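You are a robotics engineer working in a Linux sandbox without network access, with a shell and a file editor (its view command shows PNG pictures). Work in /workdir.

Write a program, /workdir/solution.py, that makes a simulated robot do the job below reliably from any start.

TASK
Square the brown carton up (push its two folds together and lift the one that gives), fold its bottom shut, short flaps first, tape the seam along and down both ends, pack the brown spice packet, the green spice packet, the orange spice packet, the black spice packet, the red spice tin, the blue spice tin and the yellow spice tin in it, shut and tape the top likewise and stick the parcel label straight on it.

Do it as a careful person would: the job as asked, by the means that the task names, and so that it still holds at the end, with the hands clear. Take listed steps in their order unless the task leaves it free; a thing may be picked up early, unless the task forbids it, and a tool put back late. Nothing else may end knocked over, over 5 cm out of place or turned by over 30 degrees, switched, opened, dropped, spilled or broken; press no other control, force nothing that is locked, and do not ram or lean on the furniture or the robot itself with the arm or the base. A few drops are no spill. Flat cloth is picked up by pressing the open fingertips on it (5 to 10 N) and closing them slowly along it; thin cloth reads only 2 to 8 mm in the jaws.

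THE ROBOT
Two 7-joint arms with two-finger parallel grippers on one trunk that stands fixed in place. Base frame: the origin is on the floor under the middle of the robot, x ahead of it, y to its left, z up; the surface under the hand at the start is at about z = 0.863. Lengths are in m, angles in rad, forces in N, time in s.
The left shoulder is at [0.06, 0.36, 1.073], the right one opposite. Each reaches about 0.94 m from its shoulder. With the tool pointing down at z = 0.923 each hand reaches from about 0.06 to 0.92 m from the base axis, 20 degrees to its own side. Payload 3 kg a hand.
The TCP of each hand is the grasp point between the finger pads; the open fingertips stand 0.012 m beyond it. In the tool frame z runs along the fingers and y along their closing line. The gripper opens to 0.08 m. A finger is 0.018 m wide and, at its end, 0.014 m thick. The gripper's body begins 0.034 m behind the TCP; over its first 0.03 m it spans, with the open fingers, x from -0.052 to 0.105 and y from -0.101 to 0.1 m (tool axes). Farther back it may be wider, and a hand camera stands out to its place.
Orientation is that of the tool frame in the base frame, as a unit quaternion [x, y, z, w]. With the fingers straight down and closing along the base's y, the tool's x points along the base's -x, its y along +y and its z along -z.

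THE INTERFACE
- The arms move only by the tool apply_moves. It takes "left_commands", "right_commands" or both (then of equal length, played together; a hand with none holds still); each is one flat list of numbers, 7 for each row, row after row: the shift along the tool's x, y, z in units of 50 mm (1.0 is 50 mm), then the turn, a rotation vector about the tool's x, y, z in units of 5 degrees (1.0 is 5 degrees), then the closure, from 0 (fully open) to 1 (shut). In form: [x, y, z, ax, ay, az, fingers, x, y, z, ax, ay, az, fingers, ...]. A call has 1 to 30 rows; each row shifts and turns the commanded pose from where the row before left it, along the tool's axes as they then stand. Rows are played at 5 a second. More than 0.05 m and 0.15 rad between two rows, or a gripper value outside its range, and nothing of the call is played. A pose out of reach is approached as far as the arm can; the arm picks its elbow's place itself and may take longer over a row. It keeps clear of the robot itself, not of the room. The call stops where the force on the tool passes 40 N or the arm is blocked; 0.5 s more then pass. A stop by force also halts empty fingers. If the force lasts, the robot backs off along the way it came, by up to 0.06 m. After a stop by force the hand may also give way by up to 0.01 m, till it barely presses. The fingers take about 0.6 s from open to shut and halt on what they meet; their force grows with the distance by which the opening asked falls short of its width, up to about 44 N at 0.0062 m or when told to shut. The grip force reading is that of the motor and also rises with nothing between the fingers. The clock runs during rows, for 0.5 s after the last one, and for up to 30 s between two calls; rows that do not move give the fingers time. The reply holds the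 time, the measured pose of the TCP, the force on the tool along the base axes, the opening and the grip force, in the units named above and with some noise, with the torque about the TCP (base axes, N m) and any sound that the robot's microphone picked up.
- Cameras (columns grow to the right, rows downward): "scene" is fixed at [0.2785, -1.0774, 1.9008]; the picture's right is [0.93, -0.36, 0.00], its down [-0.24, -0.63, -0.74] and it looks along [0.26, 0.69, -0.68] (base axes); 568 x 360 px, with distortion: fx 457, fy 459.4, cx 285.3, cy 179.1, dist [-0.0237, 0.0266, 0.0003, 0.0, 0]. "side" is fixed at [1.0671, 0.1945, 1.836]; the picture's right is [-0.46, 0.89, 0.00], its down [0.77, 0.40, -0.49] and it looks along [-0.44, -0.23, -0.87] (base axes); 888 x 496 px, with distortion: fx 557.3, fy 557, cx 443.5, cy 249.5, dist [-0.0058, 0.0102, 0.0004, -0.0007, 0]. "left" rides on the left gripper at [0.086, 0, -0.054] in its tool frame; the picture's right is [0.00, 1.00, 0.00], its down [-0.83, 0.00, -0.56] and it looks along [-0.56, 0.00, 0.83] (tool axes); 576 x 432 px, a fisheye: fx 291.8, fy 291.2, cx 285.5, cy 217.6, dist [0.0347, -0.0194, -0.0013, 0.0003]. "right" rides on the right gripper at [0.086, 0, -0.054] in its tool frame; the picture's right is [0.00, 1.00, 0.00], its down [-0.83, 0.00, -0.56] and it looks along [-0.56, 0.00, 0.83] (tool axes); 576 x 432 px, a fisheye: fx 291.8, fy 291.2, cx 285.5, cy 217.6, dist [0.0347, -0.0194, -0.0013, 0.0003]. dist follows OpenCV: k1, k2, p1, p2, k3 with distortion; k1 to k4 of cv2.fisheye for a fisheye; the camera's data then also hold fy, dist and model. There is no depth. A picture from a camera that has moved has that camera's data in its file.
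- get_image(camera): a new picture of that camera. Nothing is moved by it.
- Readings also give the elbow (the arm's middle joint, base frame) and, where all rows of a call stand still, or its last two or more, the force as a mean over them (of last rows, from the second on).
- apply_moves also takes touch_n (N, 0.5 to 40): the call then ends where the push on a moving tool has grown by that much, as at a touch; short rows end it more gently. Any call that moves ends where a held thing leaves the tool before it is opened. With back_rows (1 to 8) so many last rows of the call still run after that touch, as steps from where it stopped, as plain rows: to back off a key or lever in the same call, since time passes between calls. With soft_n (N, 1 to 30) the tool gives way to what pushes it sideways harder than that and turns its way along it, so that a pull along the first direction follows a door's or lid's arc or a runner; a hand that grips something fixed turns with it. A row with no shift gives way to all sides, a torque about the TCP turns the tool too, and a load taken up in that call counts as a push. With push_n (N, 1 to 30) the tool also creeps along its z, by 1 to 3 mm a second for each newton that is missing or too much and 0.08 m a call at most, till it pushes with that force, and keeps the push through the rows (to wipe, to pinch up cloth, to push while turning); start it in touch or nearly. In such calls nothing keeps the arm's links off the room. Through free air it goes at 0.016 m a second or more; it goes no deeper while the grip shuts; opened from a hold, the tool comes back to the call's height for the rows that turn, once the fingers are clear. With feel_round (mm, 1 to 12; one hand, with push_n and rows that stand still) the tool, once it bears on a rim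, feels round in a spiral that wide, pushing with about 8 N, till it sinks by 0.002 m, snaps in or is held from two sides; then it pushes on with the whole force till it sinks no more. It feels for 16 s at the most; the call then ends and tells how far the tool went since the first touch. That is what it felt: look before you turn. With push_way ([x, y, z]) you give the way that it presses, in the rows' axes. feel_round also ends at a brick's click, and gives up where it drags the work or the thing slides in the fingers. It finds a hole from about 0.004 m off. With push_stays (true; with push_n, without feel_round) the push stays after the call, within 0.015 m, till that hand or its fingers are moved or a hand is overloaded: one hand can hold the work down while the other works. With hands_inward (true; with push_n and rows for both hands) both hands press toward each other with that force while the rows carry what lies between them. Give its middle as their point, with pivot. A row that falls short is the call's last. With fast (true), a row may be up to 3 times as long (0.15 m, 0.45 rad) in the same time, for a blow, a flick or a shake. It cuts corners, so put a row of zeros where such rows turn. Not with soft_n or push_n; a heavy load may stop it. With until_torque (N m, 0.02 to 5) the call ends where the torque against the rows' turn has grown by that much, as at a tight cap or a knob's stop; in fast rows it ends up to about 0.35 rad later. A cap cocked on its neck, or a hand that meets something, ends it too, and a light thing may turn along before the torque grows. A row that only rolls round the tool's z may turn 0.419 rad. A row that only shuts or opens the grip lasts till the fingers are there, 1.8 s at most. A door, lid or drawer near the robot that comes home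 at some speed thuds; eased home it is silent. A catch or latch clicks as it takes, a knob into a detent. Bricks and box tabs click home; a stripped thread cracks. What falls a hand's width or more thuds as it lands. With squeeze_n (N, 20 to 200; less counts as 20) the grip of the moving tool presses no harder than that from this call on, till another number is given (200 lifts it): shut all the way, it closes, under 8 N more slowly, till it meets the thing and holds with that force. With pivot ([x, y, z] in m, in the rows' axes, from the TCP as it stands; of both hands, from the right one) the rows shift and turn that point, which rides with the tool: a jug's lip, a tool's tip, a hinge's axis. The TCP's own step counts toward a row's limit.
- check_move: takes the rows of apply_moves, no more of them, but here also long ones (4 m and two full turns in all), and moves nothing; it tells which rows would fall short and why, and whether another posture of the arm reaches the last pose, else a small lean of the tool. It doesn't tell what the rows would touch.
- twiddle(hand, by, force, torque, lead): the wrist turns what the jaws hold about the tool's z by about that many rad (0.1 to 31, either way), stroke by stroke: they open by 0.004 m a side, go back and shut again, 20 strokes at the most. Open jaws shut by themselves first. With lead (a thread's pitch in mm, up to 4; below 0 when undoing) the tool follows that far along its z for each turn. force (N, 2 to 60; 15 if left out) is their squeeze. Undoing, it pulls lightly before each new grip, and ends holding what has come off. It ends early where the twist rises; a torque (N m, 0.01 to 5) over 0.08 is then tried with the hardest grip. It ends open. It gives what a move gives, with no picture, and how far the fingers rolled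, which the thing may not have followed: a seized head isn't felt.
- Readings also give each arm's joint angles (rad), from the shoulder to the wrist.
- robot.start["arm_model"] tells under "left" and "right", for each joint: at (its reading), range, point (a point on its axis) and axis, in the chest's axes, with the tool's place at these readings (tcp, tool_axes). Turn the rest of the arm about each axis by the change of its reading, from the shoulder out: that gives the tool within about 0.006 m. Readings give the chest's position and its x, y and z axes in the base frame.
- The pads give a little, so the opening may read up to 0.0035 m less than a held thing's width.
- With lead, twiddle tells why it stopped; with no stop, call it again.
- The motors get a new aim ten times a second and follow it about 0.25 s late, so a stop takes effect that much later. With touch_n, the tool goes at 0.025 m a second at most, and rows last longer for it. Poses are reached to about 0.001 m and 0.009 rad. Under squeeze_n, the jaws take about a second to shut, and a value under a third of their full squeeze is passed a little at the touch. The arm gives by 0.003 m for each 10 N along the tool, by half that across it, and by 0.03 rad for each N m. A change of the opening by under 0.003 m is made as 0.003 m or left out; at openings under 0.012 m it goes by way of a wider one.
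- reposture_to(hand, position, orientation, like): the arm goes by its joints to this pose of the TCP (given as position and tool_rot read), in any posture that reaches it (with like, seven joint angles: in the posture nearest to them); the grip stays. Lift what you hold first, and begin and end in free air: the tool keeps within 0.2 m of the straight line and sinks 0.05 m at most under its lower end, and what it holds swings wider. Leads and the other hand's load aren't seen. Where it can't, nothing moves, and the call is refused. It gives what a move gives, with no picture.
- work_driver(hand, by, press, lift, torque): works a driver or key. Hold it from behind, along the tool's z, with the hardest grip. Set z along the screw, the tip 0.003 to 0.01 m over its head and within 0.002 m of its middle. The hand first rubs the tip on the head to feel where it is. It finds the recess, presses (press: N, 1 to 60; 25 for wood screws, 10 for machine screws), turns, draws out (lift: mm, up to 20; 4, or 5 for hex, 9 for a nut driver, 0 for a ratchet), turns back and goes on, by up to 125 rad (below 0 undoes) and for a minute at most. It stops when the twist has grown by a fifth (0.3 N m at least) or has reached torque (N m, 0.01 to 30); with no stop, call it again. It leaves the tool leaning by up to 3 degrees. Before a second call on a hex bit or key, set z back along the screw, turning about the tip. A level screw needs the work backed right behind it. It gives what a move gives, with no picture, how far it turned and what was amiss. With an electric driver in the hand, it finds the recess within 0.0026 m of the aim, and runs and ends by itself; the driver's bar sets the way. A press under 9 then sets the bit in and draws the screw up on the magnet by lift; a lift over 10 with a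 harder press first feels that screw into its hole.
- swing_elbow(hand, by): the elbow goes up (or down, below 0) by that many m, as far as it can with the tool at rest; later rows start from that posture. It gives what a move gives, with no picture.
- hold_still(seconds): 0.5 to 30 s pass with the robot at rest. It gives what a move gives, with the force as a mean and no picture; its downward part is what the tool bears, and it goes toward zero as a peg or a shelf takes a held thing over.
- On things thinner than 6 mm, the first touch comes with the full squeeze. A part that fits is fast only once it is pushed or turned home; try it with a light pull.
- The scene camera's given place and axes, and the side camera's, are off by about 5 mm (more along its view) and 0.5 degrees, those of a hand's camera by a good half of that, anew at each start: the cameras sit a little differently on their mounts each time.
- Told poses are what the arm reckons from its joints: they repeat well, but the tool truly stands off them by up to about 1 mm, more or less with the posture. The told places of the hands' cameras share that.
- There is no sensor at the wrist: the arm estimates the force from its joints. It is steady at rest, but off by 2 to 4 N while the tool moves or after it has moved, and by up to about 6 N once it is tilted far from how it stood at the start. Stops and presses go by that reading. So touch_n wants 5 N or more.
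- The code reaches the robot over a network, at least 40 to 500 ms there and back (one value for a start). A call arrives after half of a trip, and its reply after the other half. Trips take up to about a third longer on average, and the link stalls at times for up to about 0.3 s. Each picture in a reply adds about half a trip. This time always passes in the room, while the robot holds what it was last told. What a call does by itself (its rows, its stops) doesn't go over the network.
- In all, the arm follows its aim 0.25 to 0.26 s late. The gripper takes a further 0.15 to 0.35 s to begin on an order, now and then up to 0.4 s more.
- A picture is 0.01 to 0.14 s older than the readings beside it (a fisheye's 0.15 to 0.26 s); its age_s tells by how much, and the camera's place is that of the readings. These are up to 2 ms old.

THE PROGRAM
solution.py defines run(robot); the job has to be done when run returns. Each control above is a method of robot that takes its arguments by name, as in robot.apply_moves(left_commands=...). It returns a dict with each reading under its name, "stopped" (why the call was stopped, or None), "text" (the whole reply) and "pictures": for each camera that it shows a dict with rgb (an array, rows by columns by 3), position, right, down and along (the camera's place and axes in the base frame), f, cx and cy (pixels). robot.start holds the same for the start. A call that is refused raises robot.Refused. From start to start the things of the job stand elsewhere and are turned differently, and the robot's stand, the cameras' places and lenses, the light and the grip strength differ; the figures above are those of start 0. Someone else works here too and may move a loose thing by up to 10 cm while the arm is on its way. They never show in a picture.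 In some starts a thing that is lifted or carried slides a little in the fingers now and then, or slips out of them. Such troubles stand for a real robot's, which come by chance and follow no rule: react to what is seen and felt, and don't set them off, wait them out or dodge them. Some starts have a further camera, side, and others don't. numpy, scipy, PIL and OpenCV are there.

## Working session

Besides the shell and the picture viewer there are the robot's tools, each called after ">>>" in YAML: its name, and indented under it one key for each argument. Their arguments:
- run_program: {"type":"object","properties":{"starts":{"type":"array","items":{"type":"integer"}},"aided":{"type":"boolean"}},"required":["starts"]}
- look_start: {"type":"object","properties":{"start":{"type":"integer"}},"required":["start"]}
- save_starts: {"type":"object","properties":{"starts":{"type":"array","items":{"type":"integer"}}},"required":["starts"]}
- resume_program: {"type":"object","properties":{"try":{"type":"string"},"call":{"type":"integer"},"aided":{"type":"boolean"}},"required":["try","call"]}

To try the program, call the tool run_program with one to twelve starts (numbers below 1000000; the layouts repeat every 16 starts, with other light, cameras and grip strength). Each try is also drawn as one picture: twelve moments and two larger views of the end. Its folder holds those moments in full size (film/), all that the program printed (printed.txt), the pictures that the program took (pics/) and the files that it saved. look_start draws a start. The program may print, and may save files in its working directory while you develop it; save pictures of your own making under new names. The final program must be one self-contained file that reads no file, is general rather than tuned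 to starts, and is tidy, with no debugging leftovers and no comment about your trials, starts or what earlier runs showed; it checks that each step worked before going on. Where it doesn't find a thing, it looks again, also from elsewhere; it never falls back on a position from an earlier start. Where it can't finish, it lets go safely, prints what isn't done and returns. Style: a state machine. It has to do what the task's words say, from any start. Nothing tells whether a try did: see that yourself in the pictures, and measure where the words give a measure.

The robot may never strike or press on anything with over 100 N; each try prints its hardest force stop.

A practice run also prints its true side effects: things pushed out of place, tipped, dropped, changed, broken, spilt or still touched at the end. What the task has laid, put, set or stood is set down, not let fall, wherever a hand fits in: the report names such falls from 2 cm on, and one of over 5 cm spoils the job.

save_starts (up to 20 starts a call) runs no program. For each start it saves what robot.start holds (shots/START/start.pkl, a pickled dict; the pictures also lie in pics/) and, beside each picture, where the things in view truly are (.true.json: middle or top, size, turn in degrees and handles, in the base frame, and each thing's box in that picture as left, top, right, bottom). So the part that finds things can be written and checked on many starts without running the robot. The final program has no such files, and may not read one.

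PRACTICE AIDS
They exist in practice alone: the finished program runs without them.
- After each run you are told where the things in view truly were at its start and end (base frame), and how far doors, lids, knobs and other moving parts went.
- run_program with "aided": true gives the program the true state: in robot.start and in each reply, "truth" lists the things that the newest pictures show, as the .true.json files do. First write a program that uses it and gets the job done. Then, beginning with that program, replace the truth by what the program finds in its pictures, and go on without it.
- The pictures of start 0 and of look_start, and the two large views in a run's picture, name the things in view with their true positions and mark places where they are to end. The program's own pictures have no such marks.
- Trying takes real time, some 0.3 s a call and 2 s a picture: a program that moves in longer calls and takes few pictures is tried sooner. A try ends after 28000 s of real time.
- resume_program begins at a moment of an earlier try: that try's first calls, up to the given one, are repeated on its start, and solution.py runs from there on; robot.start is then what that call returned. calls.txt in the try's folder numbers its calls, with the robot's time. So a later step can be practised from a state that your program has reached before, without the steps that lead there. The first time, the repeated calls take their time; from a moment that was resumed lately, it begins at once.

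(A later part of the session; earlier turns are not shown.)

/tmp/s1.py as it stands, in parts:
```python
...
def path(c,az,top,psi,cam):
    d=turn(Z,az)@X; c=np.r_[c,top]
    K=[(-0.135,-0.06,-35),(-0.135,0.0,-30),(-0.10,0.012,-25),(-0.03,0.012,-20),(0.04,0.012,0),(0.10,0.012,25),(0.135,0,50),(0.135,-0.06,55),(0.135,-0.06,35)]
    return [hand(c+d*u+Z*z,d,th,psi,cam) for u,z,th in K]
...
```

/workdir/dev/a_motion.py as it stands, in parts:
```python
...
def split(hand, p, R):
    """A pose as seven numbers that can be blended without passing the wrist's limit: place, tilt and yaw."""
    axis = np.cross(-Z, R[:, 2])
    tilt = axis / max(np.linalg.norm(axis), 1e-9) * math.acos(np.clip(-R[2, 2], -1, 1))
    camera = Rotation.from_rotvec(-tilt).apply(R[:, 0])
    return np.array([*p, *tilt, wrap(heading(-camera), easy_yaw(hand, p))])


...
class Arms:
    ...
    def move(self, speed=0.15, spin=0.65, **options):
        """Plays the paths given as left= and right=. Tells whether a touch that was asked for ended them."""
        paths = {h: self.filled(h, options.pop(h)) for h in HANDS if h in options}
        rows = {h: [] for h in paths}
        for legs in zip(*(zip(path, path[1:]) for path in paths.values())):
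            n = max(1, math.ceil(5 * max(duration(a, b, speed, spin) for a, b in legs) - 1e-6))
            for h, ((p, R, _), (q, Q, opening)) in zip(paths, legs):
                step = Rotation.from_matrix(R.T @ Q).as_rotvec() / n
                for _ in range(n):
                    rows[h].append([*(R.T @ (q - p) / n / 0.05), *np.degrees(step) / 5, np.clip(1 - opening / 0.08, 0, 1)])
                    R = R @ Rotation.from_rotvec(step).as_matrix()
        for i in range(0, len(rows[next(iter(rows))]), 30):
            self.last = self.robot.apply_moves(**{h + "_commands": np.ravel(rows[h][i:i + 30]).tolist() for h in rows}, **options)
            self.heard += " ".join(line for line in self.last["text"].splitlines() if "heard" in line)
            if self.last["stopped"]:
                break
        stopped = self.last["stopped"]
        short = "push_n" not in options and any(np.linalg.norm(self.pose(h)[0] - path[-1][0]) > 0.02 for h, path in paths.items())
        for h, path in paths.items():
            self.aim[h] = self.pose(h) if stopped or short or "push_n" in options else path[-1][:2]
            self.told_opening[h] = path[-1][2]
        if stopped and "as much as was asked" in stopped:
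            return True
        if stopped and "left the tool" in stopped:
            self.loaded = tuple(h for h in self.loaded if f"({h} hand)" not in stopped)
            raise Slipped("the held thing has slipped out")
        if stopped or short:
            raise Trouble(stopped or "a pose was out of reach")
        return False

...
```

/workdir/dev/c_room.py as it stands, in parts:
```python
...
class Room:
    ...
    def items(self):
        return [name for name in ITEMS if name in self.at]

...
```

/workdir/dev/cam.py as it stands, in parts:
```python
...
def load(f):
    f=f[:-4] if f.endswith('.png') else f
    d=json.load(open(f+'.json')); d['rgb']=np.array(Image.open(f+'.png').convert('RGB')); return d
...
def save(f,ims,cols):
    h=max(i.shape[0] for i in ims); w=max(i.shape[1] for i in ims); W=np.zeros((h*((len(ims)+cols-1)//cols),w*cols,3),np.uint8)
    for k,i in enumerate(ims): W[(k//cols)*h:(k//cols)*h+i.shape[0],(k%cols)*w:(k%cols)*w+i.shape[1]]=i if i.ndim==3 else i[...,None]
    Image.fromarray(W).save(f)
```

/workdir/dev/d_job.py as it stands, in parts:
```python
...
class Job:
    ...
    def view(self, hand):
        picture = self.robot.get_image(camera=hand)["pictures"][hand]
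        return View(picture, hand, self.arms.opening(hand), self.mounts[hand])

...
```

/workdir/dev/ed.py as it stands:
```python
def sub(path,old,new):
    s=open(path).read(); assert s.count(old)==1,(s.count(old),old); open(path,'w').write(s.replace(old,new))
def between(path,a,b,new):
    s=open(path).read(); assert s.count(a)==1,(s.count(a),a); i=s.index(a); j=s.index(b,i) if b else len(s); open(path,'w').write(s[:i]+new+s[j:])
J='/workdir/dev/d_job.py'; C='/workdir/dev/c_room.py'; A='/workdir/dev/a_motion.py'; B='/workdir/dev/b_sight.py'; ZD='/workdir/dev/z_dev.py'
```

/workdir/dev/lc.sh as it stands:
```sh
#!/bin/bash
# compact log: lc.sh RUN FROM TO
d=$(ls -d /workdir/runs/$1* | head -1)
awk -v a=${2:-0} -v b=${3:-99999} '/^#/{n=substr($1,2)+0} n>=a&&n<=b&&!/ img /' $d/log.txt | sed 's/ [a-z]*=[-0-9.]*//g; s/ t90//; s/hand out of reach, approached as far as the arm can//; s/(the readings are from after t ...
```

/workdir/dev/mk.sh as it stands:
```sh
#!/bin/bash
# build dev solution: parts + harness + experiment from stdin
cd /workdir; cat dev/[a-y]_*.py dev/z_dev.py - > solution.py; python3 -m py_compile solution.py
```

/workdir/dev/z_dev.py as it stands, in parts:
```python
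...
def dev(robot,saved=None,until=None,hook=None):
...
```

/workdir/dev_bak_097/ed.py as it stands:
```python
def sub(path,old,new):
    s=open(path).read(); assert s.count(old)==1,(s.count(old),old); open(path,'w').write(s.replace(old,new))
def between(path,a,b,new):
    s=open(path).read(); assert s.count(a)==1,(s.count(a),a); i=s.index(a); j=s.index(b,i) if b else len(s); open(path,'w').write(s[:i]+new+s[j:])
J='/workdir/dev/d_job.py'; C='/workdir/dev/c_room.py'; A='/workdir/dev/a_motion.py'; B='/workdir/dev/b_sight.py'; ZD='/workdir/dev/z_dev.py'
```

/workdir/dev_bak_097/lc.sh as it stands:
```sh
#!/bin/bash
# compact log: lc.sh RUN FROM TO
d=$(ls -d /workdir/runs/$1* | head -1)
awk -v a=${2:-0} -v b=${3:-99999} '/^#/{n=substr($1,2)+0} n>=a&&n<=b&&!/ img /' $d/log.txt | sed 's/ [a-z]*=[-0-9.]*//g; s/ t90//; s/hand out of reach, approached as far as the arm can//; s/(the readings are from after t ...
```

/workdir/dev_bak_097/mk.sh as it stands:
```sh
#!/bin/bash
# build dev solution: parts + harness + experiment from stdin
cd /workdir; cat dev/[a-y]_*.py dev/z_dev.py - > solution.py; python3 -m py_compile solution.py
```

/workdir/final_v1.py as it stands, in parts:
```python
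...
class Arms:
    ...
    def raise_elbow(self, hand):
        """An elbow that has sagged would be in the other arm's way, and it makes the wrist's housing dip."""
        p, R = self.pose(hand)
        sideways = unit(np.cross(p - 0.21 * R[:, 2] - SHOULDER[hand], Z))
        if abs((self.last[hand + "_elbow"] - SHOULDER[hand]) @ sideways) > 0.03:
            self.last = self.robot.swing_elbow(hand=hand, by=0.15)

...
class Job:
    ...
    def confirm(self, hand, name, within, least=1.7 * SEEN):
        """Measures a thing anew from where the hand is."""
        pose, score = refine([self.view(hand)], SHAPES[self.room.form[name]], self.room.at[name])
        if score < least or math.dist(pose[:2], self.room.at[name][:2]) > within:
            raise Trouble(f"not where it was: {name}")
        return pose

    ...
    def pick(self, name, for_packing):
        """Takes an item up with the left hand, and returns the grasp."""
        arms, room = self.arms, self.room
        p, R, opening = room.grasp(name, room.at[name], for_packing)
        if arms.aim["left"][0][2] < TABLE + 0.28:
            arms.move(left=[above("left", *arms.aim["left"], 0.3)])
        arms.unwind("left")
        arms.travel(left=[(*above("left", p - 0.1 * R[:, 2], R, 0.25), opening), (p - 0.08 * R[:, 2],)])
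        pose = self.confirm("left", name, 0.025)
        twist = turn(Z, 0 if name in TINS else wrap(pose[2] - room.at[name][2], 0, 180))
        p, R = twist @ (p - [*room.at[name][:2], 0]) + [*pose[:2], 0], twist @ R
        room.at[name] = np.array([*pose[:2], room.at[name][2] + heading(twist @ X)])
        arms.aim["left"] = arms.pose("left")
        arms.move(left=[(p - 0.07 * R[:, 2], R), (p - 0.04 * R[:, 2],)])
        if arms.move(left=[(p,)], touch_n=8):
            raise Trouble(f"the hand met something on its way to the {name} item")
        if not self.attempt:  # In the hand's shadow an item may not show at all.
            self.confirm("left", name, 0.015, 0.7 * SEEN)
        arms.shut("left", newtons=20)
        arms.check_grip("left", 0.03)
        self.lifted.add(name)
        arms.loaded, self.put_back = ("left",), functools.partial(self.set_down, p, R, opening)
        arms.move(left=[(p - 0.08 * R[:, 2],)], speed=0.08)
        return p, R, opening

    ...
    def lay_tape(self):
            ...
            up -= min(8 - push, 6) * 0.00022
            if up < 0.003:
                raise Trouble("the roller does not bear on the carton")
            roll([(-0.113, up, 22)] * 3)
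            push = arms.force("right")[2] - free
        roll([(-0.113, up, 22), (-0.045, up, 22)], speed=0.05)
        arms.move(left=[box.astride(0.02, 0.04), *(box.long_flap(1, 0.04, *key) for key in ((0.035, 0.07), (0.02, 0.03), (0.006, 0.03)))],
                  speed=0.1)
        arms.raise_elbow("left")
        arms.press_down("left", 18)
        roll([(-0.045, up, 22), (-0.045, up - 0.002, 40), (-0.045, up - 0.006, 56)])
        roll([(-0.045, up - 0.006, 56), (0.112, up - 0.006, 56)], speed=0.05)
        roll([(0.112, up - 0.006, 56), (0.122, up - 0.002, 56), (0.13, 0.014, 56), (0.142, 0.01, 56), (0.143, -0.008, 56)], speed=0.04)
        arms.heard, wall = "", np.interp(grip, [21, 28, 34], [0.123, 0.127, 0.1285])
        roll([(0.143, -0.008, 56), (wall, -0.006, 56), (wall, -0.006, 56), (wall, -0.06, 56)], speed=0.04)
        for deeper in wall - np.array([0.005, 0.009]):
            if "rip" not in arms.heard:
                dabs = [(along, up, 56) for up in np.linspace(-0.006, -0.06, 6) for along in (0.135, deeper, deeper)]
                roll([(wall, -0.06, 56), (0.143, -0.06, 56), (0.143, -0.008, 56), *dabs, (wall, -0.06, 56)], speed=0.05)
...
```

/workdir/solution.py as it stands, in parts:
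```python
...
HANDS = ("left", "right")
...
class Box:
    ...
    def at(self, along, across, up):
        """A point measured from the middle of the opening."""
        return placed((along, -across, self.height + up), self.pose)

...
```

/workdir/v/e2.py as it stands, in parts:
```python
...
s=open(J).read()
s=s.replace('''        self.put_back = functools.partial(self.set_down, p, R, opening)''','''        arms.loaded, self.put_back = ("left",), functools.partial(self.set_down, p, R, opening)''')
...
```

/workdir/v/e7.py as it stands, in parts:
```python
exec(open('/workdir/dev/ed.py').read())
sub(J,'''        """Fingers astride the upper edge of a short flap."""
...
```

```bash
cd /workdir; cmp solution.py final_v1.py && echo same; ls runs/104_start76 runs/104_start76/film; ls runs/104_start76/pics | wc -l; ls runs/104_start76/pics | tail -60 | tr '\n' ' '
```

```text
same
runs/104_start76:
calls.txt
film
film.png
pics
printed.txt
solution.py

runs/104_start76/film:
00_0s.png
01_50s.png
02_92s.png
03_136s.png
04_198s.png
05_276s.png
06_392s.png
07_552s.png
08_763s.png
09_892s.png
10_1048s.png
11_1210s.png
244
460_left.json 460_left.png 461_right.json 461_right.png 463_left.json 463_left.png 464_right.json 464_right.png 466_left.json 466_left.png 468_left.json 468_left.png 471_left.json 471_left.png 481_left.json 481_left.png 484_left.json 484_left.png 487_right.json 487_right.png 499_left.json 499_left.png 500_right.json 500_right.png 508_left.json 508_left.png 509_right.json 509_right.png 527_left.json 527_left.png 528_right.json 528_right.png 530_right.json 530_right.png 533_right.json 533_right.png 539_right.json 539_right.png 542_right.json 542_right.png 572_left.json 572_left.png 573_right.json 573_right.png 575_right.json 575_right.png 583_right.json 583_right.png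 591_left.json 591_left.png 592_right.json 592_right.png 604_left.json 604_left.png 605_right.json 605_right.png 607_right.json 607_right.png 609_right.json 609_right.png 
```

View /workdir/runs/104_start76/film.png

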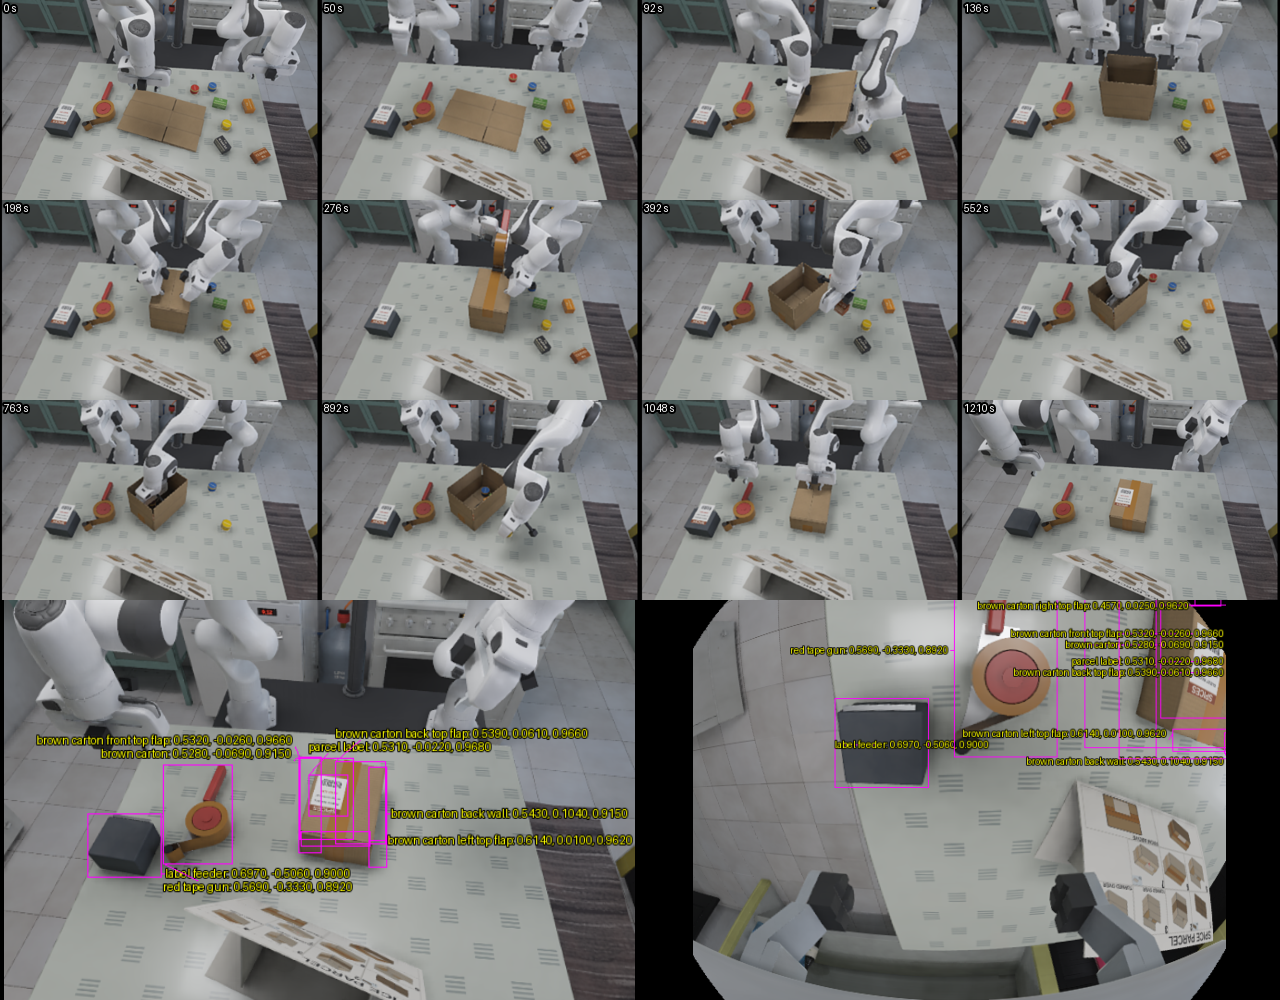

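```bash
cd /workdir && python3 - <<'EOF'
from PIL import Image, ImageDraw
import glob,os
def sheet(files,out,w=426,cols=3):
    ims=[Image.open(f).convert('RGB') for f in files]; h=int(w*ims[0].height/ims[0].width)
    S=Image.new('RGB',(w*cols,h*((len(ims)+cols-1)//cols)))
    for i,(f,im) in enumerate(zip(files,ims)):
        im=im.resize((w,h)); ImageDraw.Draw(im).text((4,4),f.split('/')[1][-7:]+' '+os.path.basename(f),fill=(255,255,0)); S.paste(im,(i%cols*w,i//cols*h))
    S.save(out)
P='runs/104_start76/pics/'
sheet([P+n for n in ('487_right.png','499_left.png','500_right.png','508_left.png','509_right.png','464_right.png')],'v/m.png')
EOF
ls runs/104_start73/pics | grep png | tr '\n' ' '; grep -n "reposture\|swing" runs/104_start73/calls.txt | tr '\n' ';'
```

```text
000_left.png 000_right.png 000_scene.png 000_side.png 002_left.png 003_right.png 006_left.png 007_right.png 009_left.png 010_right.png 014_left.png 017_left.png 029_left.png 032_left.png 044_left.png 047_left.png 059_left.png 062_left.png 071_left.png 072_right.png 086_left.png 087_right.png 090_left.png 091_right.png 108_left.png 109_right.png 111_left.png 112_right.png 126_left.png 127_right.png 138_left.png 139_right.png 158_left.png 159_right.png 162_right.png 164_right.png 170_right.png 173_right.png 203_left.png 204_right.png 218_left.png 219_right.png 227_left.png 228_right.png 232_left.png 234_left.png 236_left.png 239_left.png 242_right.png 265_right.png 268_left.png 271_left.png 274_right.png 297_right.png 301_left.png 304_left.png 307_right.png 322_right.png 326_left.png 329_left.png 332_right.png 344_left.png 347_left.png 350_right.png 368_left.png 369_right.png 372_left.png 373_right.png 375_left.png 376_right.png 378_left.png 380_left.png 382_left.png 387_right.png 400_left.png 403_left.png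 406_right.png 422_left.png 423_right.png 432_left.png 433_right.png 451_left.png 452_right.png 456_right.png 458_right.png 463_right.png 466_right.png 495_left.png 496_right.png 498_right.png 506_right.png 513_left.png 514_right.png 527_left.png 528_right.png 530_right.png 532_right.png 56:56 137.8 s reposture_to;100:100 265.5 s reposture_to;190:190 498.7 s reposture_to;235:235 590.9 s swing_elbow;255:255 628.7 s reposture_to;279:279 678.7 s reposture_to;307:307 740.4 s swing_elbow;319:319 769.6 s reposture_to;349:349 827.5 s reposture_to;374:374 884.9 s reposture_to;402:402 957.2 s reposture_to;
```

View /workdir/v/m.png

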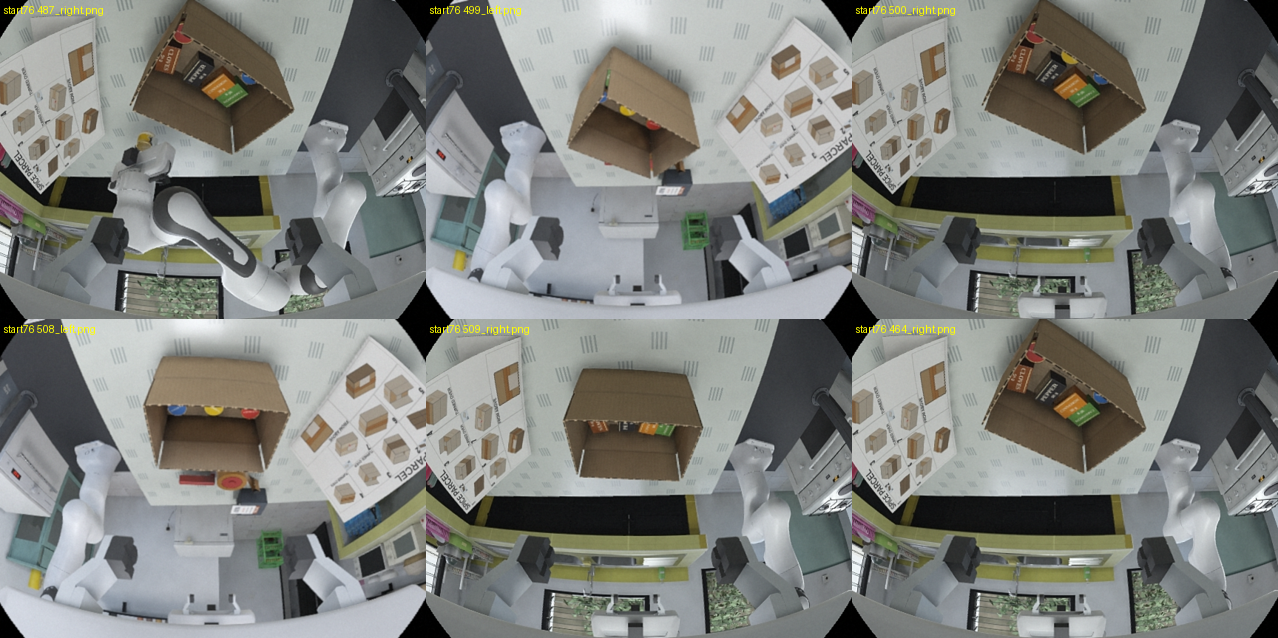

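```bash
cd /workdir && sed -n '300,362p' runs/104_start73/calls.txt | awk '{printf "%s %s %s; ", $1,$2,$4}' | sed 's/apply_moves/m/g; s/get_image/IMG/g'; echo; cat runs/104_start73/pics/350_right.json | tr -d ' \n' | cut -c1-400; python3 - <<'EOF'
from PIL import Image, ImageDraw
import glob,os
def sheet(files,out,w=426,cols=3):
    ims=[Image.open(f).convert('RGB') for f in files]; h=int(w*ims[0].height/ims[0].width)
    S=Image.new('RGB',(w*cols,h*((len(ims)+cols-1)//cols)))
    for i,(f,im) in enumerate(zip(files,ims)):
        im=im.resize((w,h)); ImageDraw.Draw(im).text((4,4),f.split('/')[1][-7:]+' '+os.path.basename(f),fill=(255,255,0)); S.paste(im,(i%cols*w,i//cols*h))
    S.save(out)
P='/workdir/runs/104_start73/pics/'
sheet([P+n for n in ('347_left.png','350_right.png','369_right.png','387_right.png','406_right.png','423_right.png')],'/workdir/v/m.png')
EOF
```

```text
300 727.0 m; 301 727.3 IMG; 302 730.0 m; 303 731.7 m; 304 732.0 IMG; 305 736.8 m; 306 739.4 m; 307 740.4 swing_elbow; 308 741.6 m; 309 743.4 m; 310 749.2 m; 311 750.6 m; 312 752.9 m; 313 757.6 m; 314 758.5 m; 315 760.7 m; 316 762.9 m; 317 764.2 m; 318 765.3 m; 319 769.6 reposture_to; 320 773.4 m; 321 773.6 IMG; 322 774.0 IMG; 323 776.7 m; 324 776.9 IMG; 325 777.3 IMG; 326 781.7 m; 327 781.9 IMG; 328 782.2 IMG; 329 786.2 m; 330 786.4 IMG; 331 789.1 m; 332 789.3 IMG; 333 794.4 m; 334 794.6 IMG; 335 796.1 m; 336 798.4 m; 337 801.4 m; 338 803.1 m; 339 803.4 IMG; 340 808.5 m; 341 811.1 m; 342 812.2 m; 343 814.0 m; 344 818.8 m; 345 819.9 m; 346 822.4 m; 347 824.8 m; 348 825.9 m; 349 827.5 reposture_to; 350 833.1 m; 351 833.3 IMG; 352 834.8 m; 353 837.2 m; 354 837.4 IMG; 355 840.3 m; 356 842.1 m; 357 842.3 IMG; 358 847.4 m; 359 850.0 m; 360 851.1 m; 361 852.9 m; 362 856.3 m; 
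{"position":[0.53,-0.3094,1.3303],"right":[-1.0,-0.0027,0.0028],"down":[0.0009,0.5548,0.832],"along":[-0.0038,0.832,-0.5548],"f":291.8,"cx":285.5,"cy":217.6,"fy":291.2,"dist":[0.0347,-0.0194,-0.0013,0.0003],"model":"fisheye","age_s":0.161}
```

View /workdir/v/m.png

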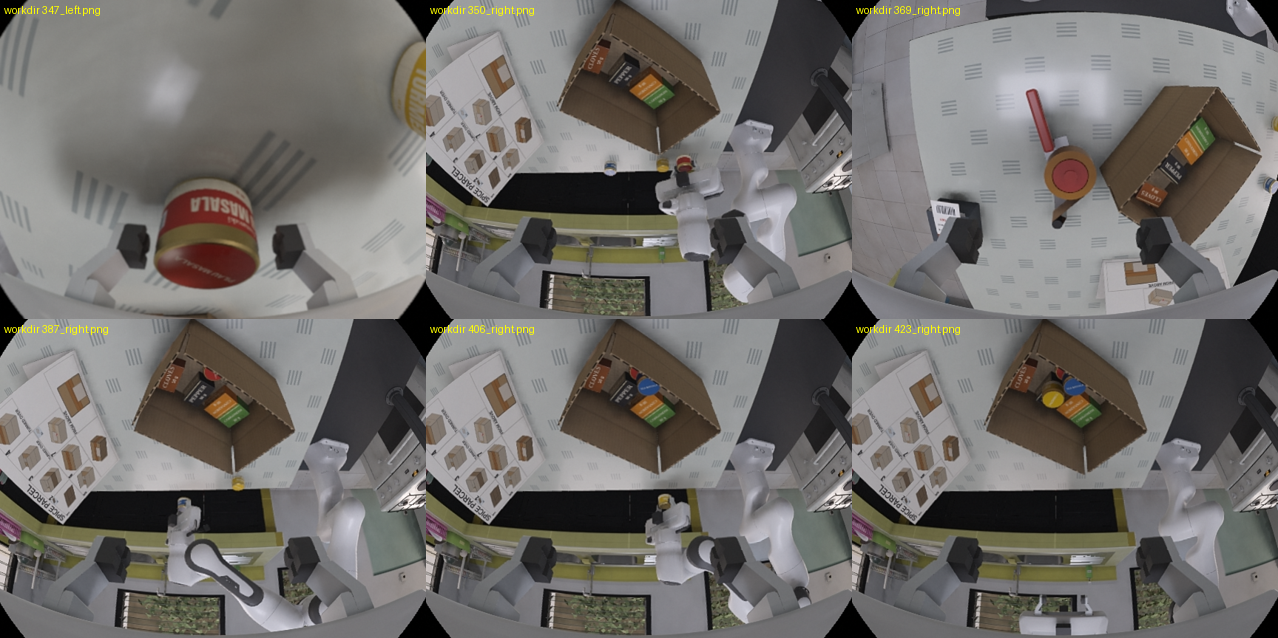

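```bash
cd /workdir && grep -n "^== " runs/095_start57/log.txt | tr '\n' ';' | cut -c1-900; echo; sed -n '276,300p' runs/104_start73/calls.txt | awk '{printf "%s %s %s; ", $1,$2,$4}' | sed 's/apply_moves/m/g; s/get_image/IMG/g'; echo; cat dev/res.py
```

```text
1:== survey (bottom, try 0) @0;13:== clear (bottom, try 0) @10;26:== clear (bottom, try 0) @20;39:== clear (bottom, try 0) @30;52:== clear (bottom, try 0) @40;65:== clear (bottom, try 0) @50;66:== slide (bottom, try 0) @50;83:== clear (bottom, try 0) @64;84:== square (bottom, try 0) @64;105:== stand (bottom, try 0) @82;124:== place (bottom, try 0) @98;135:== fold (bottom, try 0) @107;155:== tape (bottom, try 0) @125;202:== flip (bottom, try 0) @166;218:== place (top, try 0) @180;229:== pack (top, try 0) @189;254:== pack (top, try 1) @208;286:== pack (top, try 0) @236;325:== pack (top, try 0) @269;359:== pack (top, try 0) @298;386:== pack (top, try 0) @320;407:== pack (top, try 0) @337;435:== pack (top, try 1) @360;470:== pack (top, try 0) @390;490:== pack (top, try 0) @406;491:== place (top, try 0) @406;506:== fold (top, try 0) @418;526:== tape (top, try 0) @436;574:== label (top, try 0)

276 675.7 m; 277 675.9 IMG; 278 677.2 m; 279 678.7 reposture_to; 280 684.1 m; 281 684.3 IMG; 282 685.8 m; 283 688.1 m; 284 688.4 IMG; 285 691.3 m; 286 693.0 m; 287 693.3 IMG; 288 698.2 m; 289 700.6 m; 290 701.7 m; 291 703.5 m; 292 709.4 m; 293 710.3 m; 294 712.9 m; 295 715.8 m; 296 717.0 m; 297 722.9 m; 298 723.2 IMG; 299 724.7 m; 300 727.0 m; 
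#!/usr/bin/env python3
"""res.py RUN CALL [state]: prints a line SAVED=... for the state that began at that call"""
import sys,pickle,base64,glob,os
d=glob.glob('/workdir/runs/%s*'%sys.argv[1])[0]
S=[s for s in pickle.load(open(d+'/states.pkl','rb')) if s['n']==int(sys.argv[2])][-1]
if len(sys.argv)>3: S['state']=sys.argv[3]
S['off']=int(os.environ.get('OFF',0)); S['n']+=S['off']
print('import base64\nSAVED=pickle.loads(base64.b64decode(%r))'%base64.b64encode(pickle.dumps(S)).decode())
```

```bash
cd /workdir && python3 - <<'EOF'
import json,numpy as np,pickle
for n in ('347_left','382_left','403_left'):
    c=json.load(open('runs/104_start73/pics/%s.json'%n)); r,d,a=(np.array(c[k]) for k in('right','down','along'))
    x=-0.83*d-0.56*a; z=-0.56*d+0.83*a; print(n,np.round(np.array(c['position'])-0.086*x+0.054*z,3),'cam dir',np.round(np.degrees(np.arctan2(x[1],x[0]))))
S=[s for s in pickle.load(open('runs/095_start57/states.pkl','rb')) if s['n']==320][-1]
print({k:np.round(v,3) for k,v in S['at'].items()}, S['job']['packed'],S['job']['slots'],S['box'])
for l in open('runs/095_start57/readings.txt'):
    r=json.loads(l)
    if 318<=r['n']<=345: print(r['n'],np.round(r['left_position'],2),np.round(r['left_joint angles'],1))
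EOF
```

```text
347_left [0.374 0.259 0.895] cam dir 122.0
382_left [0.633 0.412 0.975] cam dir 147.0
403_left [0.427 0.388 0.894] cam dir 145.0
{'gun': array([ 0.445, -0.327, 16.665]), 'leaflet': array([ 0.85 ,  0.047, -1.922]), 'feeder': array([ 0.68 , -0.554, -4.929]), 'yellow': array([ 0.425,  0.389, 12.618]), 'black': array([  0.702,   0.366, 145.665]), 'red': array([ 0.373,  0.257, 12.709]), 'blue': array([ 0.629,  0.413, 14.816]), 'open': array([ 5.1500e-01, -5.6000e-02,  1.4311e+02])} {'green', 'orange', 'brown'} {1: [], -1: [(-1, 0.066), (1, 0.066)]} (array([ 5.15057915e-01, -5.61247147e-02,  1.43109816e+02]), 0.103)
318 [ 0.53 -0.03  0.9 ] [ 1.   0.4 -0.4  2.   0.2  0.8  1.5]
319 [ 0.54 -0.04  1.11] [ 1.   0.2 -0.4  1.7  0.1  1.2  1.6]
321 [0.69 0.37 0.97] [ 0.5  0.4 -0.5  1.8  0.3  1.  -0.8]
323 [0.69 0.37 0.93] [ 0.5  0.5 -0.5  1.9  0.3  0.9 -0.8]
324 [0.69 0.37 0.89] [ 0.4  0.5 -0.5  1.9  0.3  0.8 -0.8]
326 [0.69 0.37 0.89] [ 0.4  0.5 -0.5  1.9  0.3  0.8 -0.8]
327 [0.69 0.37 0.97] [ 0.5  0.4 -0.6  1.8  0.3  1.  -0.8]
329 [0.65 0.12 1.11] [ 1.   0.3 -0.8  1.6  0.2  1.3  1.2]
330 [ 0.54 -0.04  1.11] [ 1.2  0.3 -0.6  1.7  0.2  1.3  1.5]
331 [ 0.54 -0.04  1.11] [ 1.2  0.3 -0.6  1.7  0.2  1.3  1.5]
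332 [ 0.54 -0.05  1.11] [ 1.2  0.3 -0.6  1.7  0.2  1.3  1.5]
333 [ 0.54 -0.04  1.03] [ 1.3  0.3 -0.6  1.8  0.2  1.1  1.5]
334 [ 0.55 -0.04  0.9 ] [ 1.2  0.5 -0.5  1.9  0.4  0.8  1.4]
335 [ 0.55 -0.04  0.9 ] [ 1.2  0.5 -0.5  1.9  0.4  0.8  1.4]
336 [ 0.55 -0.04  0.93] [ 1.2  0.5 -0.6  1.9  0.3  0.9  1.4]
337 [ 0.53 -0.03  1.11] [ 1.3  0.2 -0.7  1.7  0.1  1.2  1.5]
338 [0.37 0.26 0.98] [ 1.2 -0.9 -1.   2.8 -0.8  1.1 -0.2]
340 [0.37 0.26 0.93] [ 1.3 -0.8 -1.1  2.9 -0.9  0.9 -0.1]
341 [0.37 0.26 0.89] [ 1.3 -0.6 -1.2  2.9 -0.9  0.8 -0.1]
343 [0.37 0.26 0.89] [ 1.3 -0.6 -1.2  2.9 -0.9  0.8 -0.1]
344 [0.37 0.26 0.97] [ 1.2 -0.9 -1.   2.8 -0.8  1.1 -0.2]
```

```bash
cd /workdir && (OFF=-42 dev/res.py 095_start57 337; cat <<'EOF'
def hook(j,r):
    j.mounts=dict.fromkeys(HANDS,np.zeros(6)); j.room.at.pop('black',None); j.room.at['red']=np.array([0.374,0.257,12.7]); j.done=set()
    pk=j.pack
    def pack():
        if 'red' in j.packed: raise Halt
        return pk()
    j.pack=pack
def run(robot): dev(robot,SAVED,hook=hook)
EOF
) | dev/mk.sh; python3 -c "import ast;ast.parse(open('solution.py').read())"
```

```text
(no output)
```

>>> resume_program:
  try: "104_start73"
  call: 295

```text
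start 73: the program ran to its end; ended at 778 s after 31 calls; force stops 0; side effects: none; picture: runs/105_start73/film.png
truly, at the start (base frame, m): brown carton middle [0.523, 0.017, 0.865], turned -170.0 degrees; spice packet middle [0.733, 0.089, 0.882], turned 162.0 degrees; brown carton inside top [0.516, 0.061, 0.951], turned -170.0 degrees; spice packet middle [0.501, 0.277, 0.882], turned 72.0 degrees; spice packet middle [0.704, 0.201, 0.882], turned 146.0 degrees; spice packet middle [0.704, 0.363, 0.882], turned 146.0 degrees; spice tin middle [0.374, 0.256, 0.882], turned 169.0 degrees; spice tin middle [0.605, 0.312, 0.882], turned -57.0 degrees; spice tin middle [0.426, 0.386, 0.882], turned -28.0 degrees; parcel label middle [0.679, -0.554, 0.938], turned -94.0 degrees; brown carton left top flap middle [0.573, -0.066, 0.872], turned to 0.0 degrees (shut 90.0, open 0.0); brown carton front top flap middle [0.539, -0.076, 0.865], turned to 0.0 degrees (shut 90.0, open 0.0); brown carton left wall middle [0.558, 0.023, 0.872], turned to 2.0 degrees (shut 90.0, open 0.0); red tape gun middle [0.531, -0.283, 0.892], turned 17.0 degrees; brown carton back top flap middle [0.372, -0.105, 0.875], turned to 0.0 degrees (shut 90.0, open 0.0); brown carton left bottom flap middle [0.543, 0.112, 0.872], turned to 0.0 degrees (shut 90.0, open 0.0)
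truly, at the end (base frame, m): brown carton middle [0.479, -0.13, 0.915], turned 146.0 degrees; spice packet middle [0.625, -0.076, 0.889], turned -113.0 degrees; brown carton inside top [0.527, -0.058, 0.871], turned 146.0 degrees; spice packet middle [0.474, 0.031, 0.889], turned -132.0 degrees; spice packet middle [0.508, 0.002, 0.889], turned 48.0 degrees; spice packet middle [0.563, -0.031, 0.887], turned -125.0 degrees; spice tin middle [0.592, -0.135, 0.89], turned 111.0 degrees; spice tin middle [0.63, 0.411, 0.882], turned -70.0 degrees; spice tin middle [0.426, 0.386, 0.882], turned -28.0 degrees; parcel label middle [0.679, -0.554, 0.938], turned -94.0 degrees; brown carton front top flap middle [0.479, -0.129, 1.009], turned to 0.6 degrees (shut 90.0, open 0.0); brown carton back top flap middle [0.577, 0.015, 1.009], turned to -1.1 degrees (shut 90.0, open 0.0); brown carton right top flap middle [0.427, 0.011, 1.005], turned to -0.1 degrees (shut 90.0, open 0.0); brown carton left top flap middle [0.629, -0.127, 1.005], turned to -1.4 degrees (shut 90.0, open 0.0); brown carton back wall middle [0.576, 0.014, 0.915], turned to 90.3 degrees (shut 90.0, open 0.0); brown carton right wall middle [0.427, 0.011, 0.915], turned to 89.7 degrees (shut 90.0, open 0.0)
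truly, parts that move: brown carton left top flap turns from 90 (shut) to 0 (open) degrees: 0 at the start, -1.5 to 0 on the way, -1.4 at the end; brown carton front top flap turns from 90 (shut) to 0 (open) degrees: 0 at the start, 0 to 0.9 on the way, 0.6 at the end; brown carton left wall turns from 90 (shut) to 0 (open) degrees: 2 at the start, 2 to 132 on the way, 89.7 at the end; brown carton back top flap turns from 90 (shut) to 0 (open) degrees: 0 at the start, -1.1 to 2.1 on the way, -1.1 at the end; brown carton left bottom flap turns from 90 (shut) to 0 (open) degrees: 0 at the start, -1 to 117.3 on the way, 89.8 at the end; brown carton front bottom flap turns from 90 (shut) to 0 (open) degrees: 0 at the start, 0 to 90.3 on the way, 90.1 at the end; brown carton back bottom flap turns from 90 (shut) to 0 (open) degrees: 0 at the start, -0.3 to 90.3 on the way, 90.1 at the end; brown carton right top flap turns from 90 (shut) to 0 (open) degrees: -0 at the start, -0.3 to -0 on the way, -0.1 at the end
```

```bash
cd /workdir && cp final_v1.py solution.py; W=220 dev/lc.sh 105_start73 290 330; python3 - <<'EOF'
import json,numpy as np
for l in open('/workdir/runs/105_start73/readings.txt'):
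    r=json.loads(l); print(r['n'],np.round(r['left_position'],2),np.round(r['left_joint angles'],1),np.round(r['left_elbow'],2))
EOF
```

```text
#296 hold_still t717 L(0.537,-0.031,1.113) F(-1.1,-1.4,0.6) o0.0403 R(0.529,-0.209,1.312) F(-0.8,0.7,0.5) o0.0800 
== pack (top, try 0) @296
#297 t718 L(0.537,-0.031,1.162) F(0.2,-2.5,0.4) o0.0403 
#298 t724 L(0.373,0.256,0.975) F(0.4,-2.1,0.9) o0.0662 
.. red moved (-0,-2,15) score 0.49
#300 t726 L(0.373,0.255,0.934) F(0.1,-2.3,1.0) o0.0662 
#301 t729 L(0.374,0.256,0.894) F(-0.4,-1.0,1.7) o0.0662 
.. red moved (1,-3,13) score 0.50
#303 t732 L(0.373,0.255,0.894) F(-0.5,-0.9,1.2) o0.0477 
#304 t734 L(0.374,0.255,0.974) F(-0.7,-1.4,-0.8) o0.0477 
.. box shift -7 score 0.65 err 
#306 t739 L(0.655,0.118,1.113) F(-0.2,0.0,0.2) o0.0477 
#307 t741 L(0.506,-0.078,1.112) F(-0.1,-1.3,-0.6) o0.0477 
#308 swing_elbow t742 L(0.506,-0.078,1.112) F(0.0,-1.3,-0.7) o0.0477 left : row 1
#309 t743 L(0.508,-0.078,1.113) F(-0.6,-0.5,-0.8) o0.0477 
#310 t745 L(0.508,-0.077,1.033) F(-0.5,-1.1,0.4) o0.0477 
#311 t751 L(0.508,-0.077,0.904) F(-1.2,-2.2,0.3) o0.0477 
#312 t752 L(0.526,-0.090,0.904) F(-0.4,-0.4,0.5) o0.0477 
#313 t755 L(0.524,-0.089,0.934) F(-0.6,-1.8,1.3) o0.0586 
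#314 t759 L(0.493,-0.063,0.933) F(0.0,-2.1,0.2) o0.0000 left : row 7 (row 7: joint 1 at its end (1 is at the shoulder); short by 0.008 m and 0.07 rad)
#315 t761 L(0.496,-0.063,0.907) F(-0.1,-2.4,0.9) o0.0000 
#316 t763 L(0.507,-0.074,0.906) F(-1.2,-0.2,1.3) o0.0000 
#317 t764 L(0.513,-0.079,0.906) F(0.1,-0.3,0.3) o0.0000 
#318 t765 L(0.520,-0.084,0.906) F(-0.7,-1.5,0.9) o0.0000 
#319 t766 L(0.526,-0.088,0.907) F(-1.8,-0.7,0.6) o0.0000 
#320 t768 L(0.530,-0.091,0.907) F(-2.2,0.1,1.1) o0.0080 
#321 t769 L(0.530,-0.091,0.907) F(-1.5,-0.7,1.3) o0.0240 
#322 t771 L(0.530,-0.091,0.907) F(-1.4,-0.7,1.2) o0.0400 
#323 t772 L(0.530,-0.091,0.907) F(-1.4,-0.7,1.3) o0.0560 
#324 t774 L(0.530,-0.091,0.907) F(-0.7,-1.3,1.4) o0.0720 
#325 t777 L(0.506,-0.073,1.114) F(-0.4,-1.9,0.0) o0.0390 
.. box shift -8 score 0.52 err 
== end @326
296 [ 0.54 -0.03  1.11] [ 1.   0.2 -0.4  1.7  0.1  1.2  1.6] [0.16 0.26 1.37]
297 [ 0.54 -0.03  1.16] [ 1.   0.2 -0.4  1.6  0.1  1.4  1.6] [0.16 0.26 1.37]
298 [0.37 0.26 0.98] [ 1.  -0.7 -0.8  2.8 -0.6  0.9 -0.3] [0.02 0.53 1.35]
300 [0.37 0.26 0.93] [ 1.  -0.6 -0.8  2.9 -0.6  0.8 -0.3] [0.05 0.5  1.37]
301 [0.37 0.26 0.89] [ 1.1 -0.4 -0.9  2.9 -0.6  0.6 -0.3] [0.08 0.47 1.38]
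303 [0.37 0.26 0.89] [ 1.1 -0.4 -0.9  2.9 -0.6  0.6 -0.3] [0.08 0.46 1.38]
304 [0.37 0.26 0.97] [ 1.  -0.7 -0.8  2.8 -0.6  0.9 -0.3] [0.02 0.52 1.35]
306 [0.66 0.12 1.11] [ 2.6 -0.5 -2.   1.6 -0.5  1.4 -1.5] [0.26 0.39 1.33]
307 [ 0.51 -0.08  1.11] [ 2.9 -0.6 -1.8  1.7 -0.6  1.4 -1.1] [0.26 0.34 1.33]
308 [ 0.51 -0.08  1.11] [ 2.9 -0.6 -1.8  1.7 -0.6  1.4 -1.1] [0.26 0.34 1.33]
309 [ 0.51 -0.08  1.11] [ 2.9 -0.6 -1.8  1.6 -0.6  1.4 -1.1] [0.26 0.33 1.33]
310 [ 0.51 -0.08  1.03] [ 2.9 -0.7 -1.8  1.8 -0.7  1.3 -1. ] [0.29 0.34 1.3 ]
311 [ 0.51 -0.08  0.9 ] [ 2.9 -1.1 -1.8  1.8 -1.1  1.2 -0.8] [0.36 0.36 1.21]
312 [ 0.53 -0.09  0.9 ] [ 2.9 -1.2 -1.8  1.8 -1.3  1.2 -0.8] [0.37 0.37 1.18]
313 [ 0.52 -0.09  0.93] [ 2.8 -1.1 -1.7  1.8 -1.2  1.3 -0.8] [0.36 0.37 1.2 ]
314 [ 0.49 -0.06  0.93] [ 2.9 -1.3 -1.6  1.7 -1.2  1.6 -0.8] [0.38 0.37 1.16]
315 [ 0.5  -0.06  0.91] [ 2.9 -1.4 -1.6  1.7 -1.2  1.6 -0.8] [0.38 0.37 1.14]
316 [ 0.51 -0.07  0.91] [ 2.8 -1.3 -1.6  1.9 -1.4  1.4 -0.7] [0.38 0.4  1.14]
317 [ 0.51 -0.08  0.91] [ 2.8 -1.3 -1.6  1.8 -1.4  1.4 -0.7] [0.38 0.39 1.14]
318 [ 0.52 -0.08  0.91] [ 2.8 -1.3 -1.6  1.8 -1.4  1.4 -0.7] [0.38 0.38 1.14]
319 [ 0.53 -0.09  0.91] [ 2.8 -1.3 -1.6  1.8 -1.4  1.4 -0.8] [0.38 0.38 1.14]
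320 [ 0.53 -0.09  0.91] [ 2.8 -1.4 -1.6  1.8 -1.4  1.4 -0.8] [0.38 0.37 1.14]
321 [ 0.53 -0.09  0.91] [ 2.8 -1.4 -1.6  1.8 -1.4  1.4 -0.8] [0.38 0.37 1.14]
322 [ 0.53 -0.09  0.91] [ 2.8 -1.4 -1.6  1.8 -1.4  1.4 -0.8] [0.38 0.37 1.14]
323 [ 0.53 -0.09  0.91] [ 2.8 -1.4 -1.6  1.8 -1.4  1.4 -0.8] [0.38 0.37 1.14]
324 [ 0.53 -0.09  0.91] [ 2.8 -1.4 -1.6  1.8 -1.4  1.4 -0.8] [0.38 0.37 1.14]
325 [ 0.51 -0.07  1.11] [ 2.8 -1.2 -1.3  1.7 -1.2  1.7 -0.8] [0.35 0.38 1.22]
```

```bash
cd /workdir && cat > /tmp/e9.py <<'EOF'
exec(open('/workdir/dev/ed.py').read())
sub(J,'''        pose = self.confirm("left", name, 0.025)
''','''        arms.raise_elbow("left")
        pose = self.confirm("left", name, 0.025)
''')
sub(A,'''"""An elbow that has sagged would be in the other arm's way, and it makes the wrist's housing dip."""''','''"""An elbow that has sagged gets in the other arm's way, winds the shoulder up and makes the wrist's housing dip."""''')
EOF
python3 /tmp/e9.py; (OFF=-42 dev/res.py 095_start57 337; cat <<'EOF'
def hook(j,r):
    j.mounts=dict.fromkeys(HANDS,np.zeros(6)); j.room.at.pop('black',None); j.room.at['red']=np.array([0.374,0.257,12.7]); j.done=set()
    pk=j.pack
    def pack():
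        if 'red' in j.packed: raise Halt
        return pk()
    j.pack=pack
def run(robot): dev(robot,SAVED,hook=hook)
EOF
) | dev/mk.sh
```

```text
(no output)
```

>>> resume_program:
  try: "104_start73"
  call: 295

```text
start 73: the program ran to its end; ended at 777 s after 31 calls; force stops 0; side effects: none; picture: runs/106_start73/film.png
truly, at the start (base frame, m): brown carton middle [0.523, 0.017, 0.865], turned -170.0 degrees; spice packet middle [0.733, 0.089, 0.882], turned 162.0 degrees; brown carton inside top [0.516, 0.061, 0.951], turned -170.0 degrees; spice packet middle [0.501, 0.277, 0.882], turned 72.0 degrees; spice packet middle [0.704, 0.201, 0.882], turned 146.0 degrees; spice packet middle [0.704, 0.363, 0.882], turned 146.0 degrees; spice tin middle [0.374, 0.256, 0.882], turned 169.0 degrees; spice tin middle [0.605, 0.312, 0.882], turned -57.0 degrees; spice tin middle [0.426, 0.386, 0.882], turned -28.0 degrees; parcel label middle [0.679, -0.554, 0.938], turned -94.0 degrees; brown carton left top flap middle [0.573, -0.066, 0.872], turned to 0.0 degrees (shut 90.0, open 0.0); brown carton front top flap middle [0.539, -0.076, 0.865], turned to 0.0 degrees (shut 90.0, open 0.0); brown carton left wall middle [0.558, 0.023, 0.872], turned to 2.0 degrees (shut 90.0, open 0.0); red tape gun middle [0.531, -0.283, 0.892], turned 17.0 degrees; brown carton back top flap middle [0.372, -0.105, 0.875], turned to 0.0 degrees (shut 90.0, open 0.0); brown carton left bottom flap middle [0.543, 0.112, 0.872], turned to 0.0 degrees (shut 90.0, open 0.0)
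truly, at the end (base frame, m): brown carton middle [0.472, -0.126, 0.915], turned 144.0 degrees; spice packet middle [0.62, -0.077, 0.889], turned -115.0 degrees; brown carton inside top [0.523, -0.056, 0.871], turned 144.0 degrees; spice packet middle [0.473, 0.034, 0.889], turned -134.0 degrees; spice packet middle [0.506, 0.004, 0.889], turned 46.0 degrees; spice packet middle [0.56, -0.031, 0.887], turned -127.0 degrees; spice tin middle [0.583, -0.132, 0.89], turned 109.0 degrees; spice tin middle [0.63, 0.411, 0.882], turned -70.0 degrees; spice tin middle [0.426, 0.386, 0.882], turned -28.0 degrees; parcel label middle [0.679, -0.554, 0.938], turned -94.0 degrees; brown carton front top flap middle [0.472, -0.126, 1.009], turned to 0.6 degrees (shut 90.0, open 0.0); brown carton back top flap middle [0.573, 0.013, 1.009], turned to 1.3 degrees (shut 90.0, open 0.0); brown carton left top flap middle [0.622, -0.129, 1.005], turned to -1.5 degrees (shut 90.0, open 0.0); brown carton right top flap middle [0.424, 0.016, 1.005], turned to -0.1 degrees (shut 90.0, open 0.0); brown carton back wall middle [0.574, 0.014, 0.915], turned to 90.3 degrees (shut 90.0, open 0.0); brown carton left wall middle [0.621, -0.128, 0.915], turned to 89.7 degrees (shut 90.0, open 0.0)
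truly, parts that move: brown carton left top flap turns from 90 (shut) to 0 (open) degrees: 0 at the start, -1.5 to 0 on the way, -1.5 at the end; brown carton front top flap turns from 90 (shut) to 0 (open) degrees: 0 at the start, 0 to 0.6 on the way, 0.6 at the end; brown carton left wall turns from 90 (shut) to 0 (open) degrees: 2 at the start, 2 to 89.7 on the way, 89.7 at the end; brown carton back top flap turns from 90 (shut) to 0 (open) degrees: 0 at the start, 0 to 1.4 on the way, 1.3 at the end; brown carton left bottom flap turns from 90 (shut) to 0 (open) degrees: 0 at the start, 0 to 89.8 on the way, 89.8 at the end; brown carton right top flap turns from 90 (shut) to 0 (open) degrees: -0.1 at the start, -0.1 to -0.1 on the way, -0.1 at the end; brown carton back wall turns from 90 (shut) to 0 (open) degrees: 90.3 at the start, 90.3 to 90.3 on the way, 90.3 at the end; brown carton right wall turns from 90 (shut) to 0 (open) degrees: 89.7 at the start, 89.7 to 89.7 on the way, 89.7 at the end
```

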